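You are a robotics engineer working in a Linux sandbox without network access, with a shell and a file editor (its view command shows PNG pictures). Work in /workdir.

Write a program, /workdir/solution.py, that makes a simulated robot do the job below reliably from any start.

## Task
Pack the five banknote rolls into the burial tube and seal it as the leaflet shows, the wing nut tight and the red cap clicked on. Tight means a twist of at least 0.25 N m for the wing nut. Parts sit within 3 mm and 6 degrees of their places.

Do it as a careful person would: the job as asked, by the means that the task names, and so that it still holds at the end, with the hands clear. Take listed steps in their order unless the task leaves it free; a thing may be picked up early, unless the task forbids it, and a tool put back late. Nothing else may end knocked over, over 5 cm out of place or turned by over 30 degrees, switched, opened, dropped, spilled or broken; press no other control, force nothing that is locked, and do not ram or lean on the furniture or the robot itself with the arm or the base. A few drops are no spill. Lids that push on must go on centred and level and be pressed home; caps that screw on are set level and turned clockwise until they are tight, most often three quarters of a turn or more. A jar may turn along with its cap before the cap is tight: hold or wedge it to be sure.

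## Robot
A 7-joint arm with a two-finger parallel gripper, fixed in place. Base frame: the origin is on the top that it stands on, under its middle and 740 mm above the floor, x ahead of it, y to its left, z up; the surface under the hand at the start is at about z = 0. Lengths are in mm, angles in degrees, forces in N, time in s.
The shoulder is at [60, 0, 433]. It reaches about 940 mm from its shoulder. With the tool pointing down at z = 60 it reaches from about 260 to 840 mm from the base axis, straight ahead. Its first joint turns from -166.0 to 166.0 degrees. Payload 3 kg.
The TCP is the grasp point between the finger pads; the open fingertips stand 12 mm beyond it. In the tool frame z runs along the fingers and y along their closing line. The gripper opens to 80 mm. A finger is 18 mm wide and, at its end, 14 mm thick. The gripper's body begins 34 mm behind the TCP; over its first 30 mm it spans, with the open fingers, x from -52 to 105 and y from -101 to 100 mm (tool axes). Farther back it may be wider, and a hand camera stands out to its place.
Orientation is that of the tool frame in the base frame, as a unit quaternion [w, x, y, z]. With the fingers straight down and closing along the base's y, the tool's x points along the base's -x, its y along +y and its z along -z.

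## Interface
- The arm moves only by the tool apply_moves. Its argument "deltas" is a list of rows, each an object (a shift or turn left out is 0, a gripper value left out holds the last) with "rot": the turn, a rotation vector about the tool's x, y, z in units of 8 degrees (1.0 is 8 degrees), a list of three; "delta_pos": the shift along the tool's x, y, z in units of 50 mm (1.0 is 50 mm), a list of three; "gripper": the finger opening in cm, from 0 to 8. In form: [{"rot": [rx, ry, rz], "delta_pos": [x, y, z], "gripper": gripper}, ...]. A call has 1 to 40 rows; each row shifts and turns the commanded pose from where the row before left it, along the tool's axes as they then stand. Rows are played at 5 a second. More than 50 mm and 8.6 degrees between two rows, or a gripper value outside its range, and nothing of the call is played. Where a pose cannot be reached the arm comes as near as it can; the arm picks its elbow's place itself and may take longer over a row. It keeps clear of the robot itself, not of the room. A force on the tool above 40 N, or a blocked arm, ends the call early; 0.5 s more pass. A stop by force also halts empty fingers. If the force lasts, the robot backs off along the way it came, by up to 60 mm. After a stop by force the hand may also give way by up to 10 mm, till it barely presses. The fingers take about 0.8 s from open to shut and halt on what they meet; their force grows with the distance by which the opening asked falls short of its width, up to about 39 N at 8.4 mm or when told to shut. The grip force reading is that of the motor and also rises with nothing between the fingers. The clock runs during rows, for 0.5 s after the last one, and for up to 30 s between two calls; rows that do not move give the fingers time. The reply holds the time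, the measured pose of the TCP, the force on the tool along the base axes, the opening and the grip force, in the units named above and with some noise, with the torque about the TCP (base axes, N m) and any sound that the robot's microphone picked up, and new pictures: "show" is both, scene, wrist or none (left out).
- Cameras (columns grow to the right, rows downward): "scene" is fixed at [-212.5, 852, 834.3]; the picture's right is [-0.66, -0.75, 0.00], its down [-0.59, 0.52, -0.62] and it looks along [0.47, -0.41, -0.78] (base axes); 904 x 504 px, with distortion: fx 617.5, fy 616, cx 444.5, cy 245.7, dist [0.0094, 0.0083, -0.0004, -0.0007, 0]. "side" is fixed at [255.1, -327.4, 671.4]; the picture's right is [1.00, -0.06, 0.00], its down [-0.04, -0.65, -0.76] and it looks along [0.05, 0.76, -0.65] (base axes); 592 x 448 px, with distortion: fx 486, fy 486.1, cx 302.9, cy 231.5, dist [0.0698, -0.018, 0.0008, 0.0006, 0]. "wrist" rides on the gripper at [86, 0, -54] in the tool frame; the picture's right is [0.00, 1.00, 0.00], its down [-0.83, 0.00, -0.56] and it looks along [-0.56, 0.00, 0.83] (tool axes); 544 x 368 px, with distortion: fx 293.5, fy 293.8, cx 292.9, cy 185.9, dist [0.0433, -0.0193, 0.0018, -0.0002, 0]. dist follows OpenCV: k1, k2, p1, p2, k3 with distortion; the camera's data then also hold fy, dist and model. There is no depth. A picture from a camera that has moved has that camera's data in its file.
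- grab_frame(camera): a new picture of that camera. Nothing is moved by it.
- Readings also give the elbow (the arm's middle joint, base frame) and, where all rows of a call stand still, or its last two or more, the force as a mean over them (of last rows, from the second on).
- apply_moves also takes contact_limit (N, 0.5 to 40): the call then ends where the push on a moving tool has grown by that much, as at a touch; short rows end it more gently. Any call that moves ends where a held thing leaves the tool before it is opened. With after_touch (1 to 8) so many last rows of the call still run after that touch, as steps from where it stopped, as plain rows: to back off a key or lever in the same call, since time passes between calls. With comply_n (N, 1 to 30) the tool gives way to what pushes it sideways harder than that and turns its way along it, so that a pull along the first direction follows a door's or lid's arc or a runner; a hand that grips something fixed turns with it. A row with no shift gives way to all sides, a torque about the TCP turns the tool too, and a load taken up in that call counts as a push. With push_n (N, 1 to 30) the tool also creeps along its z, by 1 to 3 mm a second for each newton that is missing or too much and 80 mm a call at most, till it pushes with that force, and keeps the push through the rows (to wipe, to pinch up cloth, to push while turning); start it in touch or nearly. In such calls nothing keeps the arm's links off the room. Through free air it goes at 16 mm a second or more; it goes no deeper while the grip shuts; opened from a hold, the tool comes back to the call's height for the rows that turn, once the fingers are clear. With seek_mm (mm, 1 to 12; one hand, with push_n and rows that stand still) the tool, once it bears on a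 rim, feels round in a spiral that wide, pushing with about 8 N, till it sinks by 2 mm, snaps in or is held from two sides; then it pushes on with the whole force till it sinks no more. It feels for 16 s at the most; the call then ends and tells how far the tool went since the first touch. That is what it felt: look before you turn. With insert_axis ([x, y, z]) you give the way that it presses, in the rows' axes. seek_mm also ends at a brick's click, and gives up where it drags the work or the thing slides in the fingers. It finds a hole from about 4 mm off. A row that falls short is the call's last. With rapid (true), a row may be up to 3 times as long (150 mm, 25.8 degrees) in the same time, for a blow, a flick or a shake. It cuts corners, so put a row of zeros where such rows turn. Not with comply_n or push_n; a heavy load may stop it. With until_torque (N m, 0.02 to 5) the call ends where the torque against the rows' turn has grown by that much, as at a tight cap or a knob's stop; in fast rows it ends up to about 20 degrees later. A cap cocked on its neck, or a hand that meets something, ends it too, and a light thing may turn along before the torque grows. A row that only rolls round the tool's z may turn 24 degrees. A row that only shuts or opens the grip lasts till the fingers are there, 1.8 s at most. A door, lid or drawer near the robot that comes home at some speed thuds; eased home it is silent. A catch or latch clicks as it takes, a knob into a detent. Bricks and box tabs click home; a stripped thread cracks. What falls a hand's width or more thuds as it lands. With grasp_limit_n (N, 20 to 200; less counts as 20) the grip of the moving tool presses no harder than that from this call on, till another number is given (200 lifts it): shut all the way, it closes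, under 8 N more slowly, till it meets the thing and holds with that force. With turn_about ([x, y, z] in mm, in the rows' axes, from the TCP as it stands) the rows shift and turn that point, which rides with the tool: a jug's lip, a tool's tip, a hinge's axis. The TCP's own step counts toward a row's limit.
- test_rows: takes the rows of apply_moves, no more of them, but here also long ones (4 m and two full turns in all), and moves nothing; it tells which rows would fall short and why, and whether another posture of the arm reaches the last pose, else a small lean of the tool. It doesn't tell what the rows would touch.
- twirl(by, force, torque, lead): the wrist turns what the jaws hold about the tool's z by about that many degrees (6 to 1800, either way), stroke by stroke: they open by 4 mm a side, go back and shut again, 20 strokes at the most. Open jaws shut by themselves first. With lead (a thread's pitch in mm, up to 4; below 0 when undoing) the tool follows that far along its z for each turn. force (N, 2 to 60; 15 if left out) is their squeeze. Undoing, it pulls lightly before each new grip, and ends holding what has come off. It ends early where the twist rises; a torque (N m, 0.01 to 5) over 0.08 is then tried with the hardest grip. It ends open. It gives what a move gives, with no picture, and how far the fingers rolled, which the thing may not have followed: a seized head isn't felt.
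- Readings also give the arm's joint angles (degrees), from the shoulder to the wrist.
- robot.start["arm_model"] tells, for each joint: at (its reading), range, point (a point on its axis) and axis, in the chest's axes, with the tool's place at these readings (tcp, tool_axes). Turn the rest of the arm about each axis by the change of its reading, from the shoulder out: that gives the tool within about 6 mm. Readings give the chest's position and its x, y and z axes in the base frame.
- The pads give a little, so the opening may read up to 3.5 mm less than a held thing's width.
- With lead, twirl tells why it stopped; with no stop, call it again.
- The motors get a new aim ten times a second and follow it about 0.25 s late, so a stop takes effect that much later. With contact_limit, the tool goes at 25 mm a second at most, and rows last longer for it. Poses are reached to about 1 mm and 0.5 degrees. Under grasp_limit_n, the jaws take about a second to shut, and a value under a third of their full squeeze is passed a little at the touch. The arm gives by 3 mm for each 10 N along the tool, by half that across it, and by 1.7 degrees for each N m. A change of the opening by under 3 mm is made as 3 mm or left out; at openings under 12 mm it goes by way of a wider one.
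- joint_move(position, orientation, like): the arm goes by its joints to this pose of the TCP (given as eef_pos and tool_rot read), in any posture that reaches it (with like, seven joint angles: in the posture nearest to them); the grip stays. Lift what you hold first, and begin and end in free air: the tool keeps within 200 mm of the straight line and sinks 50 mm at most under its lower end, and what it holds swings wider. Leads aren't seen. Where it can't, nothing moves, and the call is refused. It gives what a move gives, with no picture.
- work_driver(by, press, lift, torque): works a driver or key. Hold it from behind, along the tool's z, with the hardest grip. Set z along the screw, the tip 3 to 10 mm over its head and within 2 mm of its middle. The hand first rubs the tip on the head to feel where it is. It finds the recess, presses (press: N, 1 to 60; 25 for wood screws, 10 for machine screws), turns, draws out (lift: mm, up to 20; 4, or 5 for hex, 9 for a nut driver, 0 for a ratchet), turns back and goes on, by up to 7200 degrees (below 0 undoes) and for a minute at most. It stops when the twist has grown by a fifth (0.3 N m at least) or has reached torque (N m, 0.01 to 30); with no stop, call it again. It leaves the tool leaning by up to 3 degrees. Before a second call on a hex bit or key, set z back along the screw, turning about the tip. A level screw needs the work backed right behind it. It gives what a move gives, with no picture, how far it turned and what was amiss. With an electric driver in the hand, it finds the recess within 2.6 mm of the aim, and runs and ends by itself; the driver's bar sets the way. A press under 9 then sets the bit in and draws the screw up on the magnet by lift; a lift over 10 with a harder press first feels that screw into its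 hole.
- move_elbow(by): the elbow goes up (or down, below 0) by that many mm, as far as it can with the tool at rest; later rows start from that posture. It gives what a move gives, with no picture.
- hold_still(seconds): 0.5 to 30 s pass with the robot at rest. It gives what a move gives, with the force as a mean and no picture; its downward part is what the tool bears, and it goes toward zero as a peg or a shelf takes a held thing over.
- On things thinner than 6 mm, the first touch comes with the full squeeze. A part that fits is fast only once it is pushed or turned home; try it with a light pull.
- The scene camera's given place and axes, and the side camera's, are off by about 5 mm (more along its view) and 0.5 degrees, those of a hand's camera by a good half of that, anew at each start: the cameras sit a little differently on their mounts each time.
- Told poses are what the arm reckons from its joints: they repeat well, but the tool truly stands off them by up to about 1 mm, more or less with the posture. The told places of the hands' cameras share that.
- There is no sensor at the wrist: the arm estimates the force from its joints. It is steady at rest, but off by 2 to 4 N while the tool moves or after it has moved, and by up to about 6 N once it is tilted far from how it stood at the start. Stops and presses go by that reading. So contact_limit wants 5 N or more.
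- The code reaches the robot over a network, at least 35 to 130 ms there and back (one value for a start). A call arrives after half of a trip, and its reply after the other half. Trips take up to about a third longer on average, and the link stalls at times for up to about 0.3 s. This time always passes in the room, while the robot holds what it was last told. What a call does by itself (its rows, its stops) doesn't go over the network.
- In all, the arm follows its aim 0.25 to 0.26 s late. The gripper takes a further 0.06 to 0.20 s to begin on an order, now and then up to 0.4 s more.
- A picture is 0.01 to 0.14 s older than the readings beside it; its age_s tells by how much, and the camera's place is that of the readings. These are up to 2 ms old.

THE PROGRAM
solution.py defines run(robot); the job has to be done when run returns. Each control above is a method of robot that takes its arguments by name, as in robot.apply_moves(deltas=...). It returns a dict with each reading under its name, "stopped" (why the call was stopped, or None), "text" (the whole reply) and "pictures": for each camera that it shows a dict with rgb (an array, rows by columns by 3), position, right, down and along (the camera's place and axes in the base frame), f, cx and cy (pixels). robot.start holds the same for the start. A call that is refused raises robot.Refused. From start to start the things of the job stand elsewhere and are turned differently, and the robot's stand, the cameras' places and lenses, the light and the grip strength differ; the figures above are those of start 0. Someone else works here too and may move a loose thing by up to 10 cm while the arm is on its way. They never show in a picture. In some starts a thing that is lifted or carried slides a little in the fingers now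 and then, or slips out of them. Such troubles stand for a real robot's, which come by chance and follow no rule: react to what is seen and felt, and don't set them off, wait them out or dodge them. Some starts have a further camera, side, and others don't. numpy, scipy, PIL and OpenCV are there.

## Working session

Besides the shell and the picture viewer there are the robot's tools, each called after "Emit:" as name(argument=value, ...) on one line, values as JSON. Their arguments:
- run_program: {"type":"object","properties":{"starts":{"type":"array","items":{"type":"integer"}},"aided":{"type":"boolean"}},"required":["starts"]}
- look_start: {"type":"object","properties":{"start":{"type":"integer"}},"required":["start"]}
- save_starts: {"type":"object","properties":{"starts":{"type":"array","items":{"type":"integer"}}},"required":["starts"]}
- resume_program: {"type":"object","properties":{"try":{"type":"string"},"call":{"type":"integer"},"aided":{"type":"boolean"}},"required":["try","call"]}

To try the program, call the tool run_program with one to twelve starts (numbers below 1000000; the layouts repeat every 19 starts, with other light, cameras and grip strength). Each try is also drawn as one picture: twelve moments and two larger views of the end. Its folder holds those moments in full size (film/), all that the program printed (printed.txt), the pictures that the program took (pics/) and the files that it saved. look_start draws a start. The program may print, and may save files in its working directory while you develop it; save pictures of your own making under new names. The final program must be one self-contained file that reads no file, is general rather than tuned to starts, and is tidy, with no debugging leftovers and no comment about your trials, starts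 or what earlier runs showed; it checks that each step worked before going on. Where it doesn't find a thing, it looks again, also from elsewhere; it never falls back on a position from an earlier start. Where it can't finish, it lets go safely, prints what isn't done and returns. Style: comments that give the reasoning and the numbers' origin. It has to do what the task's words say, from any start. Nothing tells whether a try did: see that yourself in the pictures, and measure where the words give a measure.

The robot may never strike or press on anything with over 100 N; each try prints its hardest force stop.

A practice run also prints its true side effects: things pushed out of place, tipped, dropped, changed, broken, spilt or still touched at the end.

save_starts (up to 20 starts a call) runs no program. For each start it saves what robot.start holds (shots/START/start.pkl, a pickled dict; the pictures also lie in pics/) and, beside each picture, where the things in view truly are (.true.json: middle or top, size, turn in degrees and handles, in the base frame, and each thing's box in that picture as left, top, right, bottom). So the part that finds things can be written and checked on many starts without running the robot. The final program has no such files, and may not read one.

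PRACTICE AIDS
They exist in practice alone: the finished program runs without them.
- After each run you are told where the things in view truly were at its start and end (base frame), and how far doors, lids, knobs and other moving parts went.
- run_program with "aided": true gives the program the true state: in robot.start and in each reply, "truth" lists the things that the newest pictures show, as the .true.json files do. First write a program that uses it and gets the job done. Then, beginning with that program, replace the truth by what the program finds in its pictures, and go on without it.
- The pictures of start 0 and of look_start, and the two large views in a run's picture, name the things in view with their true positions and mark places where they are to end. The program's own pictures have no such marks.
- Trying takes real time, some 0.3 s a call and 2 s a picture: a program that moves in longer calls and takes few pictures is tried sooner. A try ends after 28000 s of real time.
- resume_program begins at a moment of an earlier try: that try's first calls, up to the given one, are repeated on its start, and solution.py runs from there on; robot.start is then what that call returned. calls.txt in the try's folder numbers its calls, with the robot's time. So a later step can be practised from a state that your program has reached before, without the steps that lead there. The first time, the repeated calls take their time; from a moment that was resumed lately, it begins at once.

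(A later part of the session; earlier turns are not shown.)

```bash
cd /workdir && cat src/g_plan.py src/h_hand.py
```

```text
# ---------------------------------------------------------------------------------------------
# Ways to hold the parts, and the choice among them

PAD, FINGERTIP = 4.3, 12.0      # the middle and the end of the 18 x 15.5 mm pads, beyond the TCP


def pad_drop(lean):
    """How far the pads' lowest corner is under their middle."""
    return 7.75 * np.cos(np.radians(lean)) + 9 * abs(np.sin(np.radians(lean)))


def pinch(pad, lean, heading=0):
    """The hand pose that has the pads' middle at a point."""
    return shift(pad) @ stance(heading, lean) @ shift(-Z * PAD)


class Hold:
    """The tool's pose in a part's frame. The part is width wide there; the jaws come and go with
    spare mm more."""

    def __init__(self, T, width, spare=14, cost=0.0):
        self.T, self.width, self.spare, self.cost = T, width, spare, cost


# With the fingers straight down the rod would strike the palm long before the big parts are home.
# Leaning by about 40 degrees lets it pass between the palm and the camera. Lying parts are taken
# with the hand leaning one way, so that it leans the other way once they stand.
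STEEP = (38, 43, 47)
HOLDS = {
    "ring": [Hold(pinch((0, y, pad_drop(a) + z), a), 6, 16, 10 * (z + 2))
             for a in STEEP + (0, 20, -20) for y in (-55, 55) for z in (-2, 0.8)],
    "puck": [Hold(pinch((2, 0, pad_drop(a) + z), a), 54, cost=4 * z)
             for a in STEEP + (0, 10, 20, 30, -10, -20, -28) for z in (2, 5)],
    "carrier": [Hold(pinch((1, 0, 42), a, heading), 16) for a in STEEP[:2] + (0,) for heading in range(0, 72, 12)],
    "roll": [Hold(pinch((2 * np.sign(a), 0, 57 if abs(a) < 40 else 52), a), 24, 13, 0.2 * abs(a))
             for a in (12, 24, 34, 44, 62, 0, -28, -43, -52)],
    "pipe": [Hold(pinch((0, y, 104), a), 3, 16) for a in STEEP[:2] + (0, -20) for y in (-53.6, 53.6)],
    "lid": [Hold(pinch((1, 0, pad_drop(a) + 18), a), 43, 12) for a in STEEP[:2] + (0, 20, -20)],
    "washer": [Hold(pinch((0, 0, pad_drop(a) + 1.6), a), 30, cost=0.5 * abs(a)) for a in (0, 10, -10, 20, -20, 30)],
    "nut": [Hold(pinch((0, 0, pad_drop(0) + 1.6), 0), 18)],
    "cap": [Hold(pinch((6 * np.sign(a), 0, 15), a), 15, cost=0.3 * abs(a)) for a in (-43, -50, -58, 62, 70)]
    + [Hold(pinch((0, 0, 20), 0), 15)],
}
SYMMETRY = {"carrier": 72, "nut": 180}      # all others are round; they are tried every 10 degrees


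class Goal:
    """A pose for a part. The part goes in straight down through its last depth mm, and is let go
    between fall[0] and fall[1] mm above the pose."""

    def __init__(self, T, depth=0.0, fall=(0.0, 0.0), cost=0.0, peek=False):
        self.T, self.depth, self.fall, self.cost, self.peek = T, depth, fall, cost, peek


class Berth:
    """Where the hand takes or leaves a part that is turned so at its goal: the hand's pose when it
    is clear above it (top), and the posture that the joint move there ends in."""

    def __init__(self, cost, goal, turned_by, top, q):
        self.cost, self.goal, self.turned_by, self.top, self.q = cost, goal, turned_by, top, q


def room(tools, opening, things):
    """The gap that hand poses leave. The body needs 2.5 mm more than the fingers, being farther
    from the camera; table and board are so well known that fingertips may come 3 mm nearer."""
    floors = [t for t in things if t.shape in (TABLE, BOARD)]
    tips = put(tools, finger_points(opening))
    return np.min([gap(put(tools, HAND_BODY), things, far=8) - 2.5, gap(tips, floors, far=2) * 3,
                   gap(tips, [t for t in things if t not in floors], far=6)], axis=0)


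TIGHT = 1.5     # the least room to plan with: the arm is true to about 1 mm


def lowest_lift(tools, opening, things, fall):
    """For each hand pose, the least lift within fall that leaves room, and the room there. Things
    stand on the table, so room only grows with the lift."""
    def lifted(heights):
        return room(tools + heights[:, None, None] * (shift(Z) - np.eye(4)), opening, things)

    low, high = (np.full(len(tools), float(h)) for h in fall)
    enough = np.minimum(TIGHT + 0.5, lifted(high) - 0.1)
    high = np.where(lifted(low) >= enough, low, high)
    while (high - low).max() > 0.4:
        middle = (low + high) / 2
        good = lifted(middle) >= enough
        low, high = np.where(good, low, middle), np.where(good, middle, high)
    return high, lifted(high + 3 * (high > fall[0]))


def aloft(tool, points, things):
    """The hand pose raised till the points are at travel height and well clear of all."""
    tool = raised(tool, max(20, TRAVEL_HEIGHT - put(tool, points)[:, 2].min()))
    for _ in range(14):
        if gap(put(tool, points), things) > 20:
            break
        tool = raised(tool, 12)
    return tool


def best_berth(shape, hold, goals, things, near, taken=None):
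    """The best way to have the hand at one of the goals with this hold, or None. taken is the part
    itself where it is still to be taken."""
    opening = hold.width + (hold.spare if taken else 8)
    turns, options = [turn(Z * a) for a in range(0, 360, SYMMETRY.get(shape.name, 10))], []
    for goal in goals:
        tools = goal.T @ np.array(turns) @ hold.T
        keep = np.flatnonzero((tools[:, 2, 2] < 0.1) & (np.abs(tools[:, 2, 1]) < 0.37))     # jaws about level
        if len(keep):
            keep = keep[room(shift(Z * goal.fall[1]) @ tools[keep], opening, things) >= TIGHT]
        if len(keep):
            lifts, rooms = lowest_lift(tools[keep], opening, things, goal.fall)
            costs = goal.cost + 0.5 * lifts + 8 * np.clip(4.5 - rooms, 0, None) + 60 * np.abs(tools[keep, 2, 1])
            options += [(cost, goal, turns[k], raised(tools[k], lift)) for cost, k, lift in zip(costs, keep, lifts)]
    points = np.concatenate([hand_points(80)[::3], put(inv(hold.T), shape.skin)])
    best = None
    for cost, goal, turned_by, tool in sorted(options, key=lambda o: o[0]):
        if best and cost + 10 > best.cost:
            break
        if not len(postures(tool)):
            continue
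        top = aloft(raised(goal.T @ turned_by @ hold.T, goal.depth), points, things)
        way = np.array(between(tool, top, 15, 10))
        if min(room(way, opening, things).min(), room(tool[None], hold.width, things)[0] + 1) < TIGHT:
            continue
        if taken and room(way[:4], opening, [taken]).min() < 1:
            continue
        # From beside the rod the camera sees its tip, which the part hides from straight above.
        ahead = unit((tool[:3, 3] - put(tool, X)) * [1, 1, 0])
        gate = shift(ahead * (shape.high[0] + 30) * (goal.peek and tool[2, 0] > -0.35)) @ top
        found = best_posture([tool, top, gate], things, near) if gap(put(gate, points), things + [TRUNK]) > 12 else None
        if found and (best is None or cost + found[0] < best.cost):
            best = Berth(cost + found[0], goal, turned_by, top, found[1][-1])
    return best


def contacts(part):
    """Pairs of opposite points where the jaws can take a part however it lies, each with a cost."""
    if part.name == "nut":      # across the hub, or on the wing tips
        return [(put(part.T, [P, P * [-1, -1, 1]]), 50) for P in np.array([(0, 9, 7), (24.5, 0, 16)])]
    if abs(part.T[2, 2]) > 0.9 or part.name not in ("roll", "cap"):
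        return []
    radius, length = part.shape.high[::2]
    across = np.outer([1, -1], radius * unit(np.cross(Z, part.T[:3, 2])))
    stations = (length / 2, 9, length - 9) if part.name == "roll" else (length / 2,)
    return ([(put(part.T, Z * z) + across, 50 + 0.3 * abs(z - length / 2)) for z in stations]
            + [(put(part.T, [0 * Z, length * Z]) + Z * radius / 4, 80)])


def free_holds(part, things):
    """Holds for a part as it happens to lie: about level jaws, leaning either way, and as low as
    there is room. Best are those where both points of contact lie well inside the pads."""
    holds = []
    for (P, cost), side, lean in itertools.product(contacts(part), (90, -90), (-26, -13, 0, 15, 30, 40, 48)):
        span = P[0] - P[1]
        ahead, width = np.cross(Z, unit(span)), norm(span[:2])
        tools = np.array([pinch(P.mean(0) + ahead * way, lean, heading_of(span) + side) for way in (0, -3, 3)])
        lifts, clear = lowest_lift(tools, width + 13, things, (0, 12))
        tools[:, 2, 3] += lifts
        inside = ([9, 7.75] - np.abs(put(inv(tools), P)[..., ::2] - [0, PAD])).min((1, 2)) - 99 * (clear < TIGHT)
        if inside.max() > -0.5 and abs(unit(span)[2]) < 0.4:    # steeper, it would slide on the pads
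            holds.append(Hold(inv(part.T) @ tools[inside.argmax()], width, 13, cost - 4 * inside.max()))
    return holds


class Choice:
    """The ways to take one of some like parts, each worked out when it is first needed. Holds that
    have led to trouble (shunned) are used only if the others are much worse."""

    def __init__(self, parts, things, near, shunned=()):
        self.others = {part: [t for t in things if t is not part] for part in parts}
        self.ways = sorted(((hold.cost + 60 * shunned.count(hold), hold, part) for part in parts
                            for hold in HOLDS[part.name] + free_holds(part, self.others[part])), key=lambda way: way[0])
        self.near, self.takes = near, {}

    def take(self, part, hold):
        if (part, hold) not in self.takes:
            self.takes[part, hold] = best_berth(part.shape, hold, [Goal(part.T)], self.others[part], self.near, part)
        return self.takes[part, hold]

    def transfer(self, goals):
        """The best part to take, its hold, and the berths for taking it and for leaving it at one
        of the goals; or None."""
        best, leaves = (np.inf,), {}
        for cost, hold, part in self.ways:
            leave = leaves.get(hold, False)
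            if leave is None or cost + (leave.cost if leave else 5) + 8 > best[0]:
                continue
            take = self.take(part, hold)
            if take and not leave:
                leave = leaves[hold] = best_berth(part.shape, hold, goals, self.others[part], take.q)
            if take and leave and cost + take.cost + leave.cost < best[0]:
                best = cost + take.cost + leave.cost, part, hold, take, leave
        return best[1:] or None


# ---------------------------------------------------------------------------------------------
# Taking parts and putting them down

# The squeeze in N: gentle for paper and for the thin cap, the gripper's full force for the rest.
FULL_SQUEEZE = 200
SQUEEZE = {"roll": 26, "cap": 26}
TOUCH = 7       # N; the force reading is off by up to 4 N while the arm moves


def unspun(found, before):
    """A round part's turn about its own axis cannot be seen, so it stays as it was taken to be."""
    if found.name in SYMMETRY:
        return found
    return Thing(found.shape, pose(swing(before.T[:3, 2], found.T[:3, 2])[:3, :3] @ before.T[:3, :3], found.T[:3, 3]))


class Hands(Bench):
    def relocated(self, thing, views):
        """The thing as fresh pictures show it, close to where it was thought to be."""
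        others, small = self.screens(thing), thing.name in SMALL
        flat = min(abs(wrap(tilt_of(thing.T), 90)), abs(tilt_of(thing.T) - LYING["nut"])) < 0.5
        slack = np.array([2, 2, 0, 0, 0, 5] if flat else [2, 2, 1, 2, 2, 4])
        found = thing
        for size in (1, 0.4) if small else ():
            found = best_motion(found, shakes(found.middle, size * slack), views, others, "fine")[1]
        found = fit(found, views, others, 1.5 * slack, (2, 1.5) if small else (5, 3.5, 2.5, 1.5))
        merit, sights = merit_of(found, views[-1:], others), evidence(found, views[-1:], others)[1]
        self.trace("relocated", thing=thing, found=found, views=views, merit=merit, sights=sights)
        if sights > 0.25 and merit < 0.7 * sure(thing.name):
            raise Trouble(f"the {thing.name} is not where it was")
        return self.replace(thing, unspun(found, thing))

    def take(self, thing, hold, berth):
        """Go over the thing, look again from two heights, grip it and lift it."""
        arm, opening, self.hold = self.arm, hold.width + hold.spare, hold
        self.travel(berth.q)
        views = [self.look(opening=80)]
        self.review(views[0], thing)
        thing = self.relocated(thing, views)
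        above = raised(thing.T @ berth.turned_by @ hold.T, 60)
        if arm.aim[2, 3] > above[2, 3] + 30:
            wide = room(np.array(between(above, arm.aim, 20, 10)), 80, self.things()).min() > 3
            arm.glide(above, opening=80 if wide else opening)
            views.append(self.look())
            self.review(views[-1], thing)
            thing = self.relocated(thing, views)
        tool = thing.T @ berth.turned_by @ hold.T
        if room(tool[None], opening, self.things(thing))[0] < 0.8:
            tool = raised(tool, lowest_lift(tool[None], opening, self.things(thing), (0, 1.5))[0][0])
        if room(np.array(between(arm.aim, tool, 10, 10)), opening, self.things(thing)).min() < 0.3:
            raise Trouble(f"there is no room to take the {thing.name}")
        arm.glide(raised(tool, min(30, arm.aim[2, 3] - tool[2, 3])), opening=opening, speed=60)
        stopped = arm.move(tool, speed=25, contact_limit=TOUCH + 1)
        if stopped and norm(arm.tool[:3, 3] - tool[:3, 3]) > 2:
            raise Trouble(f"the fingers met something on the way to the {thing.name}")
        arm.clicked = False
        arm.grip(0, grasp_limit_n=SQUEEZE.get(thing.name, FULL_SQUEEZE))
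        self.trace("gripped", goal=tool)
        if not self.grips():
            arm.grip(opening)
            raise Trouble(f"the {thing.name} is not between the fingers")
        self.loose.remove(thing)
        self.held = Thing(thing.shape, inv(tool) @ thing.T @ berth.turned_by)
        arm.glide((raised(arm.aim, 12), 40), raised(arm.aim, berth.top[2, 3] - arm.aim[2, 3]), speed=120, loaded=True)

    def grips(self):
        """The pads give and have grooves, so the opening may read up to 3.5 mm too little."""
        return max(1, self.hold.width - 5) < self.arm.width < self.hold.width + 3

    def study_load(self, view):
        """Measure how the part sits in the fingers."""
        tool = self.arm.tool
        thing = self.held.moved(tool)
        if hidden(thing.skin, view.eye, self.things(), 1).mean() > 0.15:
            return      # the rod can get between the camera and the load
        found, merit = pose_in_hand(thing, view, tool, put(tool, Z * PAD))
        self.trace("in hand", thing=thing, found=unspun(found, thing), views=[view], merit=merit)
        if not self.grips() or merit < 0.13:
            raise Trouble(f"the {thing.name} is not seen in the hand")
        self.held = unspun(found, thing).moved(inv(tool))

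    def stack_error(self, view):
        """Where this picture shows the foot and what is built on it, as a motion from where they
        are thought to be. It takes up the arm's own error in this posture."""
        group = [self.foot, self.frame] + self.built
        motion = correction(group, [view], self.screens(*group), [2, 2, 0.5, 0.1, 0.1, 0.3], (4, 3, 2, 1.5))
        self.trace("stack", thing=self.foot, found=self.foot.moved(motion), views=[view], group=[t.moved(motion) for t in group])
        return motion

    def turn_carrier(self, motion, goal):
        """Note that the carrier has moved, with its rolls and the goal in one of its cups."""
        self.built[2:], goal.T = [t.moved(motion) for t in self.built[2:]], motion @ goal.T

    def watch_carrier(self, view, goal):
        """The carrier has play on the rod and turns freely; a picture tells how it stands now."""
        error, others = self.stack_error(view), self.screens(*self.built[2:])
        carrier = self.built[2].moved(error)
        found = best_motion(carrier, slides(carrier.T, [0], [0], range(-20, 21)), [view], others)[1]
        likeness, sights = evidence(found, [view], others)
        if sights < 0.25 or likeness < 0.5 * sure("carrier"):
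            return      # with the camera's side of the hand down, it is out of view from high up
        motion = found.T @ inv(carrier.T)
        group = [t.moved(motion @ error) for t in self.built[2:]]
        motion = correction(group, [view], others, [0.5, 0.5, 0, 0, 0, 2], (3, 2, 1.5)) @ motion
        self.trace("cups", thing=carrier, found=carrier.moved(motion), views=[view], group=[t.moved(motion @ error) for t in self.built[2:]], like=likeness, sights=sights)
        self.turn_carrier(inv(error) @ motion @ error, goal)

    def aim_load(self, berth):
        """Look at the load and at its goal; returns the hand pose that would seat it."""
        view, goal = self.look(), berth.goal
        self.study_load(view)
        if goal.depth and self.held.name == "roll":
            self.watch_carrier(view, goal)
        return (self.stack_error(view) if goal.depth else np.eye(4)) @ goal.T @ berth.turned_by @ inv(self.held.T)

    def bring(self, berth):
        """Carry the part to just above where it first meets something; returns the seating pose."""
        self.travel(berth.q)
        seat, depth = self.aim_load(berth), berth.goal.depth or berth.goal.fall[1]
        way = [raised(seat, max(berth.top[2, 3] - seat[2, 3], depth + 12)), raised(seat, depth + 8)]
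        if room(np.array(between(*way, 10, 10)), self.arm.width, self.things()).min() < -1:
            raise Trouble(f"there is no room for the hand with the {self.held.name}")
        self.arm.glide(*way, speed=120)
        if berth.goal.depth:
            seat = self.aim_load(berth)
            self.arm.glide(raised(seat, depth + 4), speed=30)
        return seat

    def lower(self, berth, seat):
        """Lower the part till it is home, or as far as the hand has room. Where it catches on a
        rim, feel round for the way in."""
        arm, name, goal = self.arm, self.held.name, berth.goal
        (lift,), (clear,) = lowest_lift(seat[None], self.hold.width + 8, self.things(), goal.fall)
        if clear < -1 and goal.depth:
            raise Trouble(f"there is no room for the hand with the {name}")
        aimed = seat[:2, 3]
        for feel in (True, True, False):
            # Slowly where it enters and where it lands, as a stop comes 0.25 s late.
            inside = max(lift, arm.tool[2, 3] - seat[2, 3] - 10)
            way = [(inside, 12), (max(lift, min(inside, 4)), 25), (lift or -2.5, 8)]
            stopped = arm.move(*((raised(seat, h), pace) for h, pace in way), contact_limit=TOUCH, loaded=True)
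            self.trace("lowered", goal=seat, lift=lift)
            if not self.grips():
                raise Trouble(f"the {name} left the fingers on its way in")
            if not stopped or arm.tool[2, 3] < seat[2, 3] + max(lift + 2.5, 4 if goal.peek else 6):
                return
            if not (feel and goal.depth):
                raise Trouble(f"the {name} does not go down to its place")
            arm.move(rest=2, loaded=True, push_n=8, seek_mm=3, insert_axis=(-arm.tool[2, :3]).tolist())
            self.trace("felt", goal=seat, text=arm.reply["stopped"])
            arm.aim = arm.tool
            seat = shift((arm.tool[:3, 3] - seat[:3, 3]) * [1, 1, 0]) @ seat
            if norm(seat[:2, 3] - aimed) > 7:
                raise Trouble(f"the {name} slid off beside its place")

    def press(self, force, way):
        """Press straight down, slowly as the stop comes 0.25 s late, and ease off again. The arm
        gives by up to half a millimetre for each newton."""
        arm, give = self.arm, force / 2 + 2
        if not arm.move(raised(arm.aim, -way - give), speed=6, contact_limit=force, loaded=True):
            arm.move(raised(arm.aim, give), speed=25, loaded=True)
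        self.trace("pressed", text=self.arm.reply["stopped"])

    def let_go(self, height):
        """Open just enough, and leave straight up."""
        arm = self.arm
        arm.grip(self.hold.width + 8)
        self.held = None
        arm.aim = arm.tool if arm.astray() else arm.aim
        arm.glide((raised(arm.aim, 16), 40), raised(arm.aim, max(20, height - arm.aim[2, 3])))

    def back_off(self):
        """After trouble: up and clear. A load that is gone has fallen about where it was."""
        arm = self.arm
        arm.move(rest=2, loaded=True)
        if self.held and not self.grips():
            lost, self.held = self.held.moved(arm.tool), None
            self.loose.append(lost.moved(shift(Z * (self.level(lost.middle) - lost.skin[:, 2].min()))))
        top = aloft(arm.tool, self.body(), self.things())
        arm.move((raised(arm.tool, 16), 40), top, speed=100)

    def trace(self, *what, **data):
        pass
```

```bash
cd /workdir && cat src/i_job.py
```

```text
# ---------------------------------------------------------------------------------------------
# The job

# The hand cannot follow these parts all the way down beside the rod; they slide the rest (mm).
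FALL = {"ring": 25, "puck": 65, "carrier": 20, "roll": 11}

TIGHT_TWIST = 0.5       # N m: twice the 0.25 asked for, as one reading is only good to 0.15
WINGS_CLEAR = 62        # the opening that lets the jaws swing round the wings


class Job(Hands):
    def goals(self, name):
        if name == "roll":
            # The cups on the robot's side are hardest to reach, so they are filled while the
            # cups beside them are still empty.
            cups = sorted((self.built[2].T @ shift(cup + Z * CUP_FLOOR) for cup in CUPS), key=lambda T: norm(T[:3, 3] - SHOULDER))
            free = [T for T in cups if gap(put(T, [30 * Z]), self.built[3:]) > 10]
            return [Goal(free[0], CUP_RIM - CUP_FLOOR, (0, FALL[name]))]
        return [Goal(self.foot.T @ shift(Z * SEATS[name]) @ turn(Z * yaw), ROD_TIP - SEATS[name], (0, FALL.get(name, 3)), peek=True)
                for yaw in (range(0, 180, 15) if name == "nut" else [0])]

    # -- Finding the next part

    def examine(self, name, place, *old):
        """Close looks for a part near a place: from above, then at a slant, which tells its height
        and which end is which. What is found takes the old one's place among the loose things."""
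        views, facing, thing, others = [], None, None, self.screens(*old)
        for lean in (25, 2, 2):
            views.append(self.look_at(place, 215 if SHAPES[name].radius < 40 else 300, facing, 180, lean))
            found = self.search(name, views, place, old)
            if thing:       # what the earlier looks made of it stays in the running
                thing = fit(thing, views, others, [2, 2, 2, 3, 3, 3], (2, 1.5))
                found.append(self.settled(merit_of(thing, views, others), thing, views, others))
            merit, thing = max(found, key=lambda f: f[0], default=(0, None))
            self.trace("examined", thing=(old or [thing])[0], found=thing, views=views, merit=merit)
            if merit < (0.5 if len(views) == 1 else 1) * sure(name):
                break
            place, lying, clear = thing.middle, abs(thing.T[2, 2]) < 0.7, 1
            if name == "cap" or name == "roll" and lying:
                thing, clear = right_way_up(thing, views, others)
                self.trace("ends", thing=thing, found=thing, views=views, clear=clear)
            needed = 3 if name in ("washer", "nut") and tilt_of(thing.T) > 1 else 2
            if len(views) >= needed and (clear >= 1 or len(views) == 3):
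                self.loose = [t for t in self.loose if t not in old] + [thing]
                return True
            # The cap's hole shows from its ends; its dome and a roll's print show from the sides.
            endwise = name == "cap" and len(views) == 1
            facing = heading_of(thing.T[:, 2]) + 90 * (not endwise) if lying else heading_of(-self.arm.tool[:, 0]) + 90
        self.loose = [t for t in self.loose if t not in old]
        return False

    def find(self, name):
        """The parts of this name that are surely seen. If there are none, those in doubt get a
        close look; then the whole table is searched again, each time from elsewhere."""
        def known(doubt):
            return [t for t in self.loose if t.name == name and t.doubt == doubt]

        for thing in () if known(False) else known(True):
            self.examine(name, thing.middle, thing)
        for x, facing in ((0, 90), (-170, 0), (150, 0)):
            if known(False):
                break
            for _, guess in self.search(name, self.sweep(x, facing))[:3]:
                if self.examine(name, guess.middle):
                    break
        return known(False)

    # -- Getting it into the hand

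    def free_places(self, shape, *but):
        """Open places on the board, the most open and the best to reach first."""
        grid = put(self.board.T, level_grid(np.arange(-110, 111, 20.0), np.arange(-310, 311, 20.0), BOARD_TOP)).reshape(-1, 3)
        things = self.things(self.table, self.board, *but)
        low, high = (gap(grid[:, None] + Z * z, things, far=far) for z, far in ((8, 70), (110, 160)))
        merit = low + 0.5 * high - 0.15 * np.abs(norm(grid - SHOULDER * [1, 1, 0], axis=1) - 400)
        inside = (BOARD_HALF - np.abs(put(inv(self.board.T), grid)[:, :2])).min(1)
        places = []
        for k in np.argsort(-merit):
            if min(low[k] - 10, inside[k] + 8) > shape.high[0] and all(norm(grid[k] - p) > 70 for p in places):
                places.append(grid[k])
        return places[:5]

    def rests(self, shape, *but):
        """Goals at open places: first standing, then also lying for the parts that can."""
        lying = turned([tipped(LYING[shape.name])], 60) if shape.name in LYING else []
        for attitudes in (turned(UPRIGHT, 30 if shape.name in SYMMETRY else 360, SYMMETRY.get(shape.name, 360)), lying):
            for place, R in itertools.product(self.free_places(shape, *but), attitudes):
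                yield Goal(pose(R, place - R @ shape.middle * [1, 1, 0] - Z * (shape.skin @ R[2]).min()), fall=(0, 8))

    def stopover(self, shape, plan_for, goals, *but):
        """What plan_for makes of the first rest from which the part can be taken to its goal;
        failing that, of the first rest that it can reach at all."""
        fallback = None
        for rest in self.rests(shape, *but):
            plan = plan_for([rest])
            if plan and Choice([Thing(shape, rest.T)], self.things(*but), self.arm.q).transfer(goals):
                return plan
            fallback = fallback or plan
        return fallback

    def fetch(self, name):
        """Take a part in a hold that gets it to its place; returns the berth there. If there is no
        such hold, the part is first set down at an open place."""
        for _ in range(3):
            parts, goals = self.find(name), self.goals(name)
            choice = Choice(parts, self.things(), self.arm.q, self.shunned)
            plan = choice.transfer(goals)
            if plan:
                self.trace("plan " + name, hold=plan[1], take=plan[2].cost, leave=plan[3].cost)
                self.take(*plan[:3])
                return plan[3]
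            plan = self.stopover(SHAPES[name], choice.transfer, goals, *parts[:len(parts) == 1])
            if not plan:
                break
            self.trace("restage", place=plan[3].goal.T[:3, 3], hold=plan[1], take=plan[2].cost, leave=plan[3].cost)
            self.take(*plan[:3])
            self.loose.append(self.deliver(plan[3]))
        raise Trouble(f"the hand finds no way to put the {name} in its place")

    def way_to(self, goals):
        """A berth at one of the goals for the load as it sits in the hand now, or None."""
        return best_berth(self.held.shape, Hold(inv(self.held.T), self.hold.width), goals, self.things(), self.arm.q)

    def set_aside(self):
        """Put the load down at an open place."""
        berth = self.stopover(self.held.shape, self.way_to, self.goals(self.held.name))
        if not berth:
            raise Trouble(f"there is no place to put the {self.held.name} down")
        thing = self.deliver(berth)
        self.loose.append(Thing(thing.shape, thing.T, doubt=True))

    # -- Putting it in its place

    def square_carrier(self, goal):
        """A roll that goes in off centre turns the carrier; it serves as a crank to turn it back.
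        Its play in the cup takes up one degree."""
        self.watch_carrier(self.look(), goal)
        off = wrap(heading_of(self.built[2].T[:, 0]) - self.heading, 72)
        if abs(off) > 1.5:
            rod, cup = self.foot.T[:3, 3], goal.T[:3, 3]
            way = put(about(rod, turn(-Z * (off + np.sign(off)))), cup) - cup
            self.arm.move(shift(way) @ self.arm.aim, speed=8, contact_limit=TOUCH, loaded=True)
            self.trace("cranked", off=off)
            self.watch_carrier(self.look(), goal)

    def deliver(self, berth):
        """Bring the held part to a berth and leave it there; returns it as it should stand."""
        shape, goal = self.held.shape, berth.goal
        try:
            self.lower(berth, self.bring(berth))
            if goal.depth and shape.name == "roll":
                self.square_carrier(goal)
            if goal.depth and shape.name == "lid":
                self.press(24, 3)
        except Trouble:     # what slips out right over its place may still land in it
            if self.grips() or norm((self.held.moved(self.arm.tool).T - goal.T)[:2, 3]) > 10:
                raise
        self.let_go(berth.top[2, 3])
        return Thing(shape, goal.T @ berth.turned_by)

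    def sight(self, thing, view):
        """A part that should be at its place on the stack: as it fits best there, and as it fits
        best hanging higher up, each with its merit."""
        error, others = self.stack_error(view), self.screens()
        seated = fit(thing.moved(error), [view], others, [1, 1, 0.5, 0.5, 0.5, 3], (3, 2, 1.5))
        hung = best_motion(seated, np.array([shift(Z * h) for h in np.arange(4, 70, 1.5)]), [view], others)[1]
        hung = fit(best_motion(hung, shakes(hung.middle, [1, 1, 2, 4, 4, 3]), [view], others)[1], [view], others, [2, 2, 3, 4, 4, 4], (3, 2, 1.5))
        self.trace("placed", thing=thing, found=seated, views=[view], merit=merit_of(seated, [view], others), sights=evidence(seated, [view], others)[1],
                   free=merit_of(hung, [view], others), dz=hung.middle[2] - seated.middle[2], tilt=tilt_of(hung.T))
        return [(merit_of(t, [view], others), unspun(t.moved(inv(error)), thing)) for t in (seated, hung)]

    def confirm(self, thing, share=0.8):
        """See that the part is at its place, if need be from a second side, and count it as built.
        If it isn't, it counts as loose again."""
        for facing in (None, 90, 135):
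            view = (self.look(opening=80) if facing is None else
                    self.look_at(thing.middle, 220, heading_of(-self.arm.tool[:, 0]) + facing, 180, 10))
            (merit, seated), (other, hung) = self.sight(thing, view)
            if other > 1.15 * merit and hung.middle[2] - thing.middle[2] < 3.5 and tilt_of(hung.T) < 6:
                merit, seated = other, hung
            if merit > share * sure(thing.name) and other < 1.15 * merit:
                self.built.append(seated)
                return True
        self.loose.append(hung if other > 1.2 * sure(thing.name) else Thing(thing.shape, thing.T, doubt=True))
        return False

    def add(self, name, attempt):
        """One attempt to put a part in its place. One that is still held is first tried as it is."""
        berth = self.way_to(self.goals(name)) if self.held and attempt % 3 else None
        if self.held and not berth:
            self.set_aside()
        if berth or self.find(name):
            return self.confirm(self.deliver(berth or self.fetch(name)))
        print(f"The {name} is not on the table; it may have got to its place after all.")
        return self.confirm(Thing(SHAPES[name], self.goals(name)[0].T), 0.6)

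    # -- Screwing the nut down and pressing the cap on

    def hover(self, tip, rolls, leans):
        """Go 50 mm over the pose that has the fingertips at a point, turned so that the hand can
        then roll through these angles, and leaning as little as the arm allows; returns that pose."""
        for lean in leans:
            ways = []
            for heading in range(0, 360, 10):
                start = shift(tip) @ stance(heading, lean) @ shift(-Z * FINGERTIP)
                path = [start @ turn(Z * angle) for angle in rolls] + [raised(start, 50)]
                found = best_posture(path, self.things(), self.arm.q)
                ways += [(found[0], found[1][-1], start)] if found else []
            if ways:
                _, q, start = min(ways, key=lambda way: way[0])
                self.travel(q)
                return start
        raise Trouble("the hand cannot get over the rod")

    def watch_nut(self):
        """Measure the nut's turn and height on the rod; returns it as the arm has to aim at it."""
        view, nut = self.look(opening=80), self.built.pop()
        error, others = self.stack_error(view), self.screens()
        down = Thing(nut.shape, error @ self.foot.T @ shift(Z * NUT_DOWN))
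        steps = np.array([shift(Z * height) for height in range(9)])
        merit, found = max((best_motion(Thing(nut.shape, down.T @ turn(Z * yaw)), steps, [view], others, "fine")
                            for yaw in range(0, 180, 4)), key=lambda f: f[0])
        found = fit(found, [view], others, [0.4, 0.4, 1, 0, 0, 3], (2, 1.5))
        self.trace("nut", thing=down, found=found, views=[view], merit=merit_of(found, [view], others))
        seen = merit_of(found, [view], others) > 0.7 * sure("nut")
        self.built.append(found.moved(inv(error)) if seen else nut)
        if not seen:
            raise Trouble("the nut is not seen on the rod")
        return found

    def pull_tight(self):
        """Turn on in small steps while the nut resists; returns whether it is tight. The twist
        grows by about 0.02 N m a degree, and is judged by the mean of four readings."""
        twists = []
        while len(twists) < 4 or len(twists) < 18 and 0.2 < np.mean(twists[-4:]) < TIGHT_TWIST:
            self.arm.move(self.arm.aim @ turn(Z * 3), rest=2, loaded=True)
            twists.append(self.arm.reply["torque"][2])
        self.trace("pulled", twists=str(twists))
        return np.mean(twists[-4:]) >= TIGHT_TWIST

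    def stroke(self, start):
        """Grip the hub and roll clockwise to half a turn past start; returns whether it is tight."""
        arm = self.arm
        arm.grip(0, grasp_limit_n=FULL_SQUEEZE)
        if arm.width < self.hold.width - 5:
            raise Trouble("the nut is not between the fingers")
        for _ in range(8):
            done = 90 + twist(start @ turn(Z * 90), arm.aim)[2]
            marks = [start @ turn(Z * angle) for angle in (90, 180) if angle > done + 2]
            if not marks or not arm.move(*marks, until_torque=0.35, loaded=True):
                break
            if self.pull_tight():
                return True
        return False

    def tighten(self, attempt):
        """Screw the nut down by half turns; after each the jaws are square to the wings again.
        The wrist needs 60 degrees more for the last pull."""
        arm, self.hold = self.arm, HOLDS["nut"][0]
        start = self.hover(put(self.built[-1].T @ self.hold.T, Z * FINGERTIP), (240, 120, 0), [0])
        tool = self.watch_nut().T @ self.hold.T
        square = heading_of((inv(start) @ tool)[:, 0]) % 180
        start = pose(start[:3, :3], tool[:3, 3])
        arm.glide(*(raised(start, 50) @ turn(Z * square * share) for share in (0.5, 1)), opening=WINGS_CLEAR)
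        if arm.move((raised(arm.aim, -25), 100), raised(arm.aim, -50), speed=25, contact_limit=TOUCH + 1):
            raise Trouble("the fingers met something on the way to the nut")
        tight = False
        try:
            # The hand follows the nut down, but stays clear of the washer.
            lowest = put(self.foot.T, Z * NUT_DOWN)[2] + self.hold.T[2, 3]
            for _ in range(18):     # 7.5 mm of thread take 12 half turns
                tight = self.stroke(start)
                if tight:
                    break
                arm.grip(WINGS_CLEAR)
                arm.glide(start @ turn(Z * 90), start, sweep=8 if arm.astray() else 20)
                start = raised(start, -min(THREAD_PITCH / 2, max(0, start[2, 3] - lowest)))
                arm.glide(start, loaded=True)
        finally:
            arm.grip(WINGS_CLEAR)
        arm.glide((raised(arm.aim, 25), 60), raised(arm.aim, 50))
        self.watch_nut()
        return tight and self.built[-1].T[2, 3] - self.foot.T[2, 3] < NUT_DOWN + 2.5

    def click_cap(self, attempt):
        """Press the cap home with the shut fingertips; such fits take up to about 25 N. It is on
        once it has clicked, or if the hardest press still leaves it at the height of its place."""
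        arm, home = self.arm, Thing(SHAPES["cap"], self.goals("cap")[0].T)
        tool = self.hover(put(home.T, Z * home.shape.high[2]), [0], (0, 4, 8, 12))
        tool = self.stack_error(self.look(opening=80)) @ tool
        arm.grip(0, grasp_limit_n=SQUEEZE["cap"])
        arm.glide(raised(tool, 18), speed=60)
        arm.move(raised(tool, -3), speed=12, contact_limit=TOUCH)
        self.trace("touched", goal=tool)
        self.press(min(30 + 3 * attempt, 36), max(0, arm.tool[2, 3] - tool[2, 3]))
        height = arm.tool[2, 3] - tool[2, 3]
        self.trace("cap", goal=tool, clicked=arm.clicked)
        arm.glide(raised(tool, 50), speed=60, loaded=True)
        self.built.pop()
        return self.confirm(home) and (arm.clicked or attempt >= 2 and height < 0.8)

    # -- The whole

    def persist(self, name, work):
        """Try a step till it has worked. After trouble, what was known of the part is in doubt."""
        self.shunned = []
        for attempt in range(7):
            try:
                if work(attempt):
                    return
                print(f"The {name} is not yet as it should be.")
            except Trouble as trouble:
                print(f"Trouble with the {name}: {trouble}.")
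                self.shunned.append(self.hold)
                self.back_off()
                for thing in self.loose:
                    thing.doubt |= thing.name == name
        raise Trouble(f"seven attempts with the {name} failed")

    def steps(self):
        """The leaflet's steps: what each does, the part it is about, and one attempt at it."""
        for name in ["ring", "puck", "carrier"] + ["roll"] * 5 + ["pipe", "lid", "washer", "nut", "cap"]:
            yield f"put the {name} on", name, partial(self.add, name)
            if name == "nut":
                yield "tighten the nut", name, self.tighten
        yield "click the cap home", "cap", self.click_cap

    def withdraw(self):
        """Let go of any load, on something that bears it, and take the hand clear."""
        if self.held:
            try:
                self.set_aside()
            except Trouble:
                self.arm.move(raised(self.arm.tool, -self.arm.tool[2, 3]), speed=25, contact_limit=TOUCH)
                self.let_go(TRAVEL_HEIGHT)
        self.arm.move(raised(self.arm.tool, 60), speed=100)


def run(robot):
    job = Job(robot)
    steps = list(job.steps())
    try:
        job.survey()
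        while steps:
            job.persist(*steps[0][1:])
            steps.pop(0)
        print("The tube is packed and sealed.")
    except Trouble as trouble:
        print(f"Stopped: {trouble}. Not done: {', '.join(step[0] for step in steps)}.")
    job.withdraw()
```

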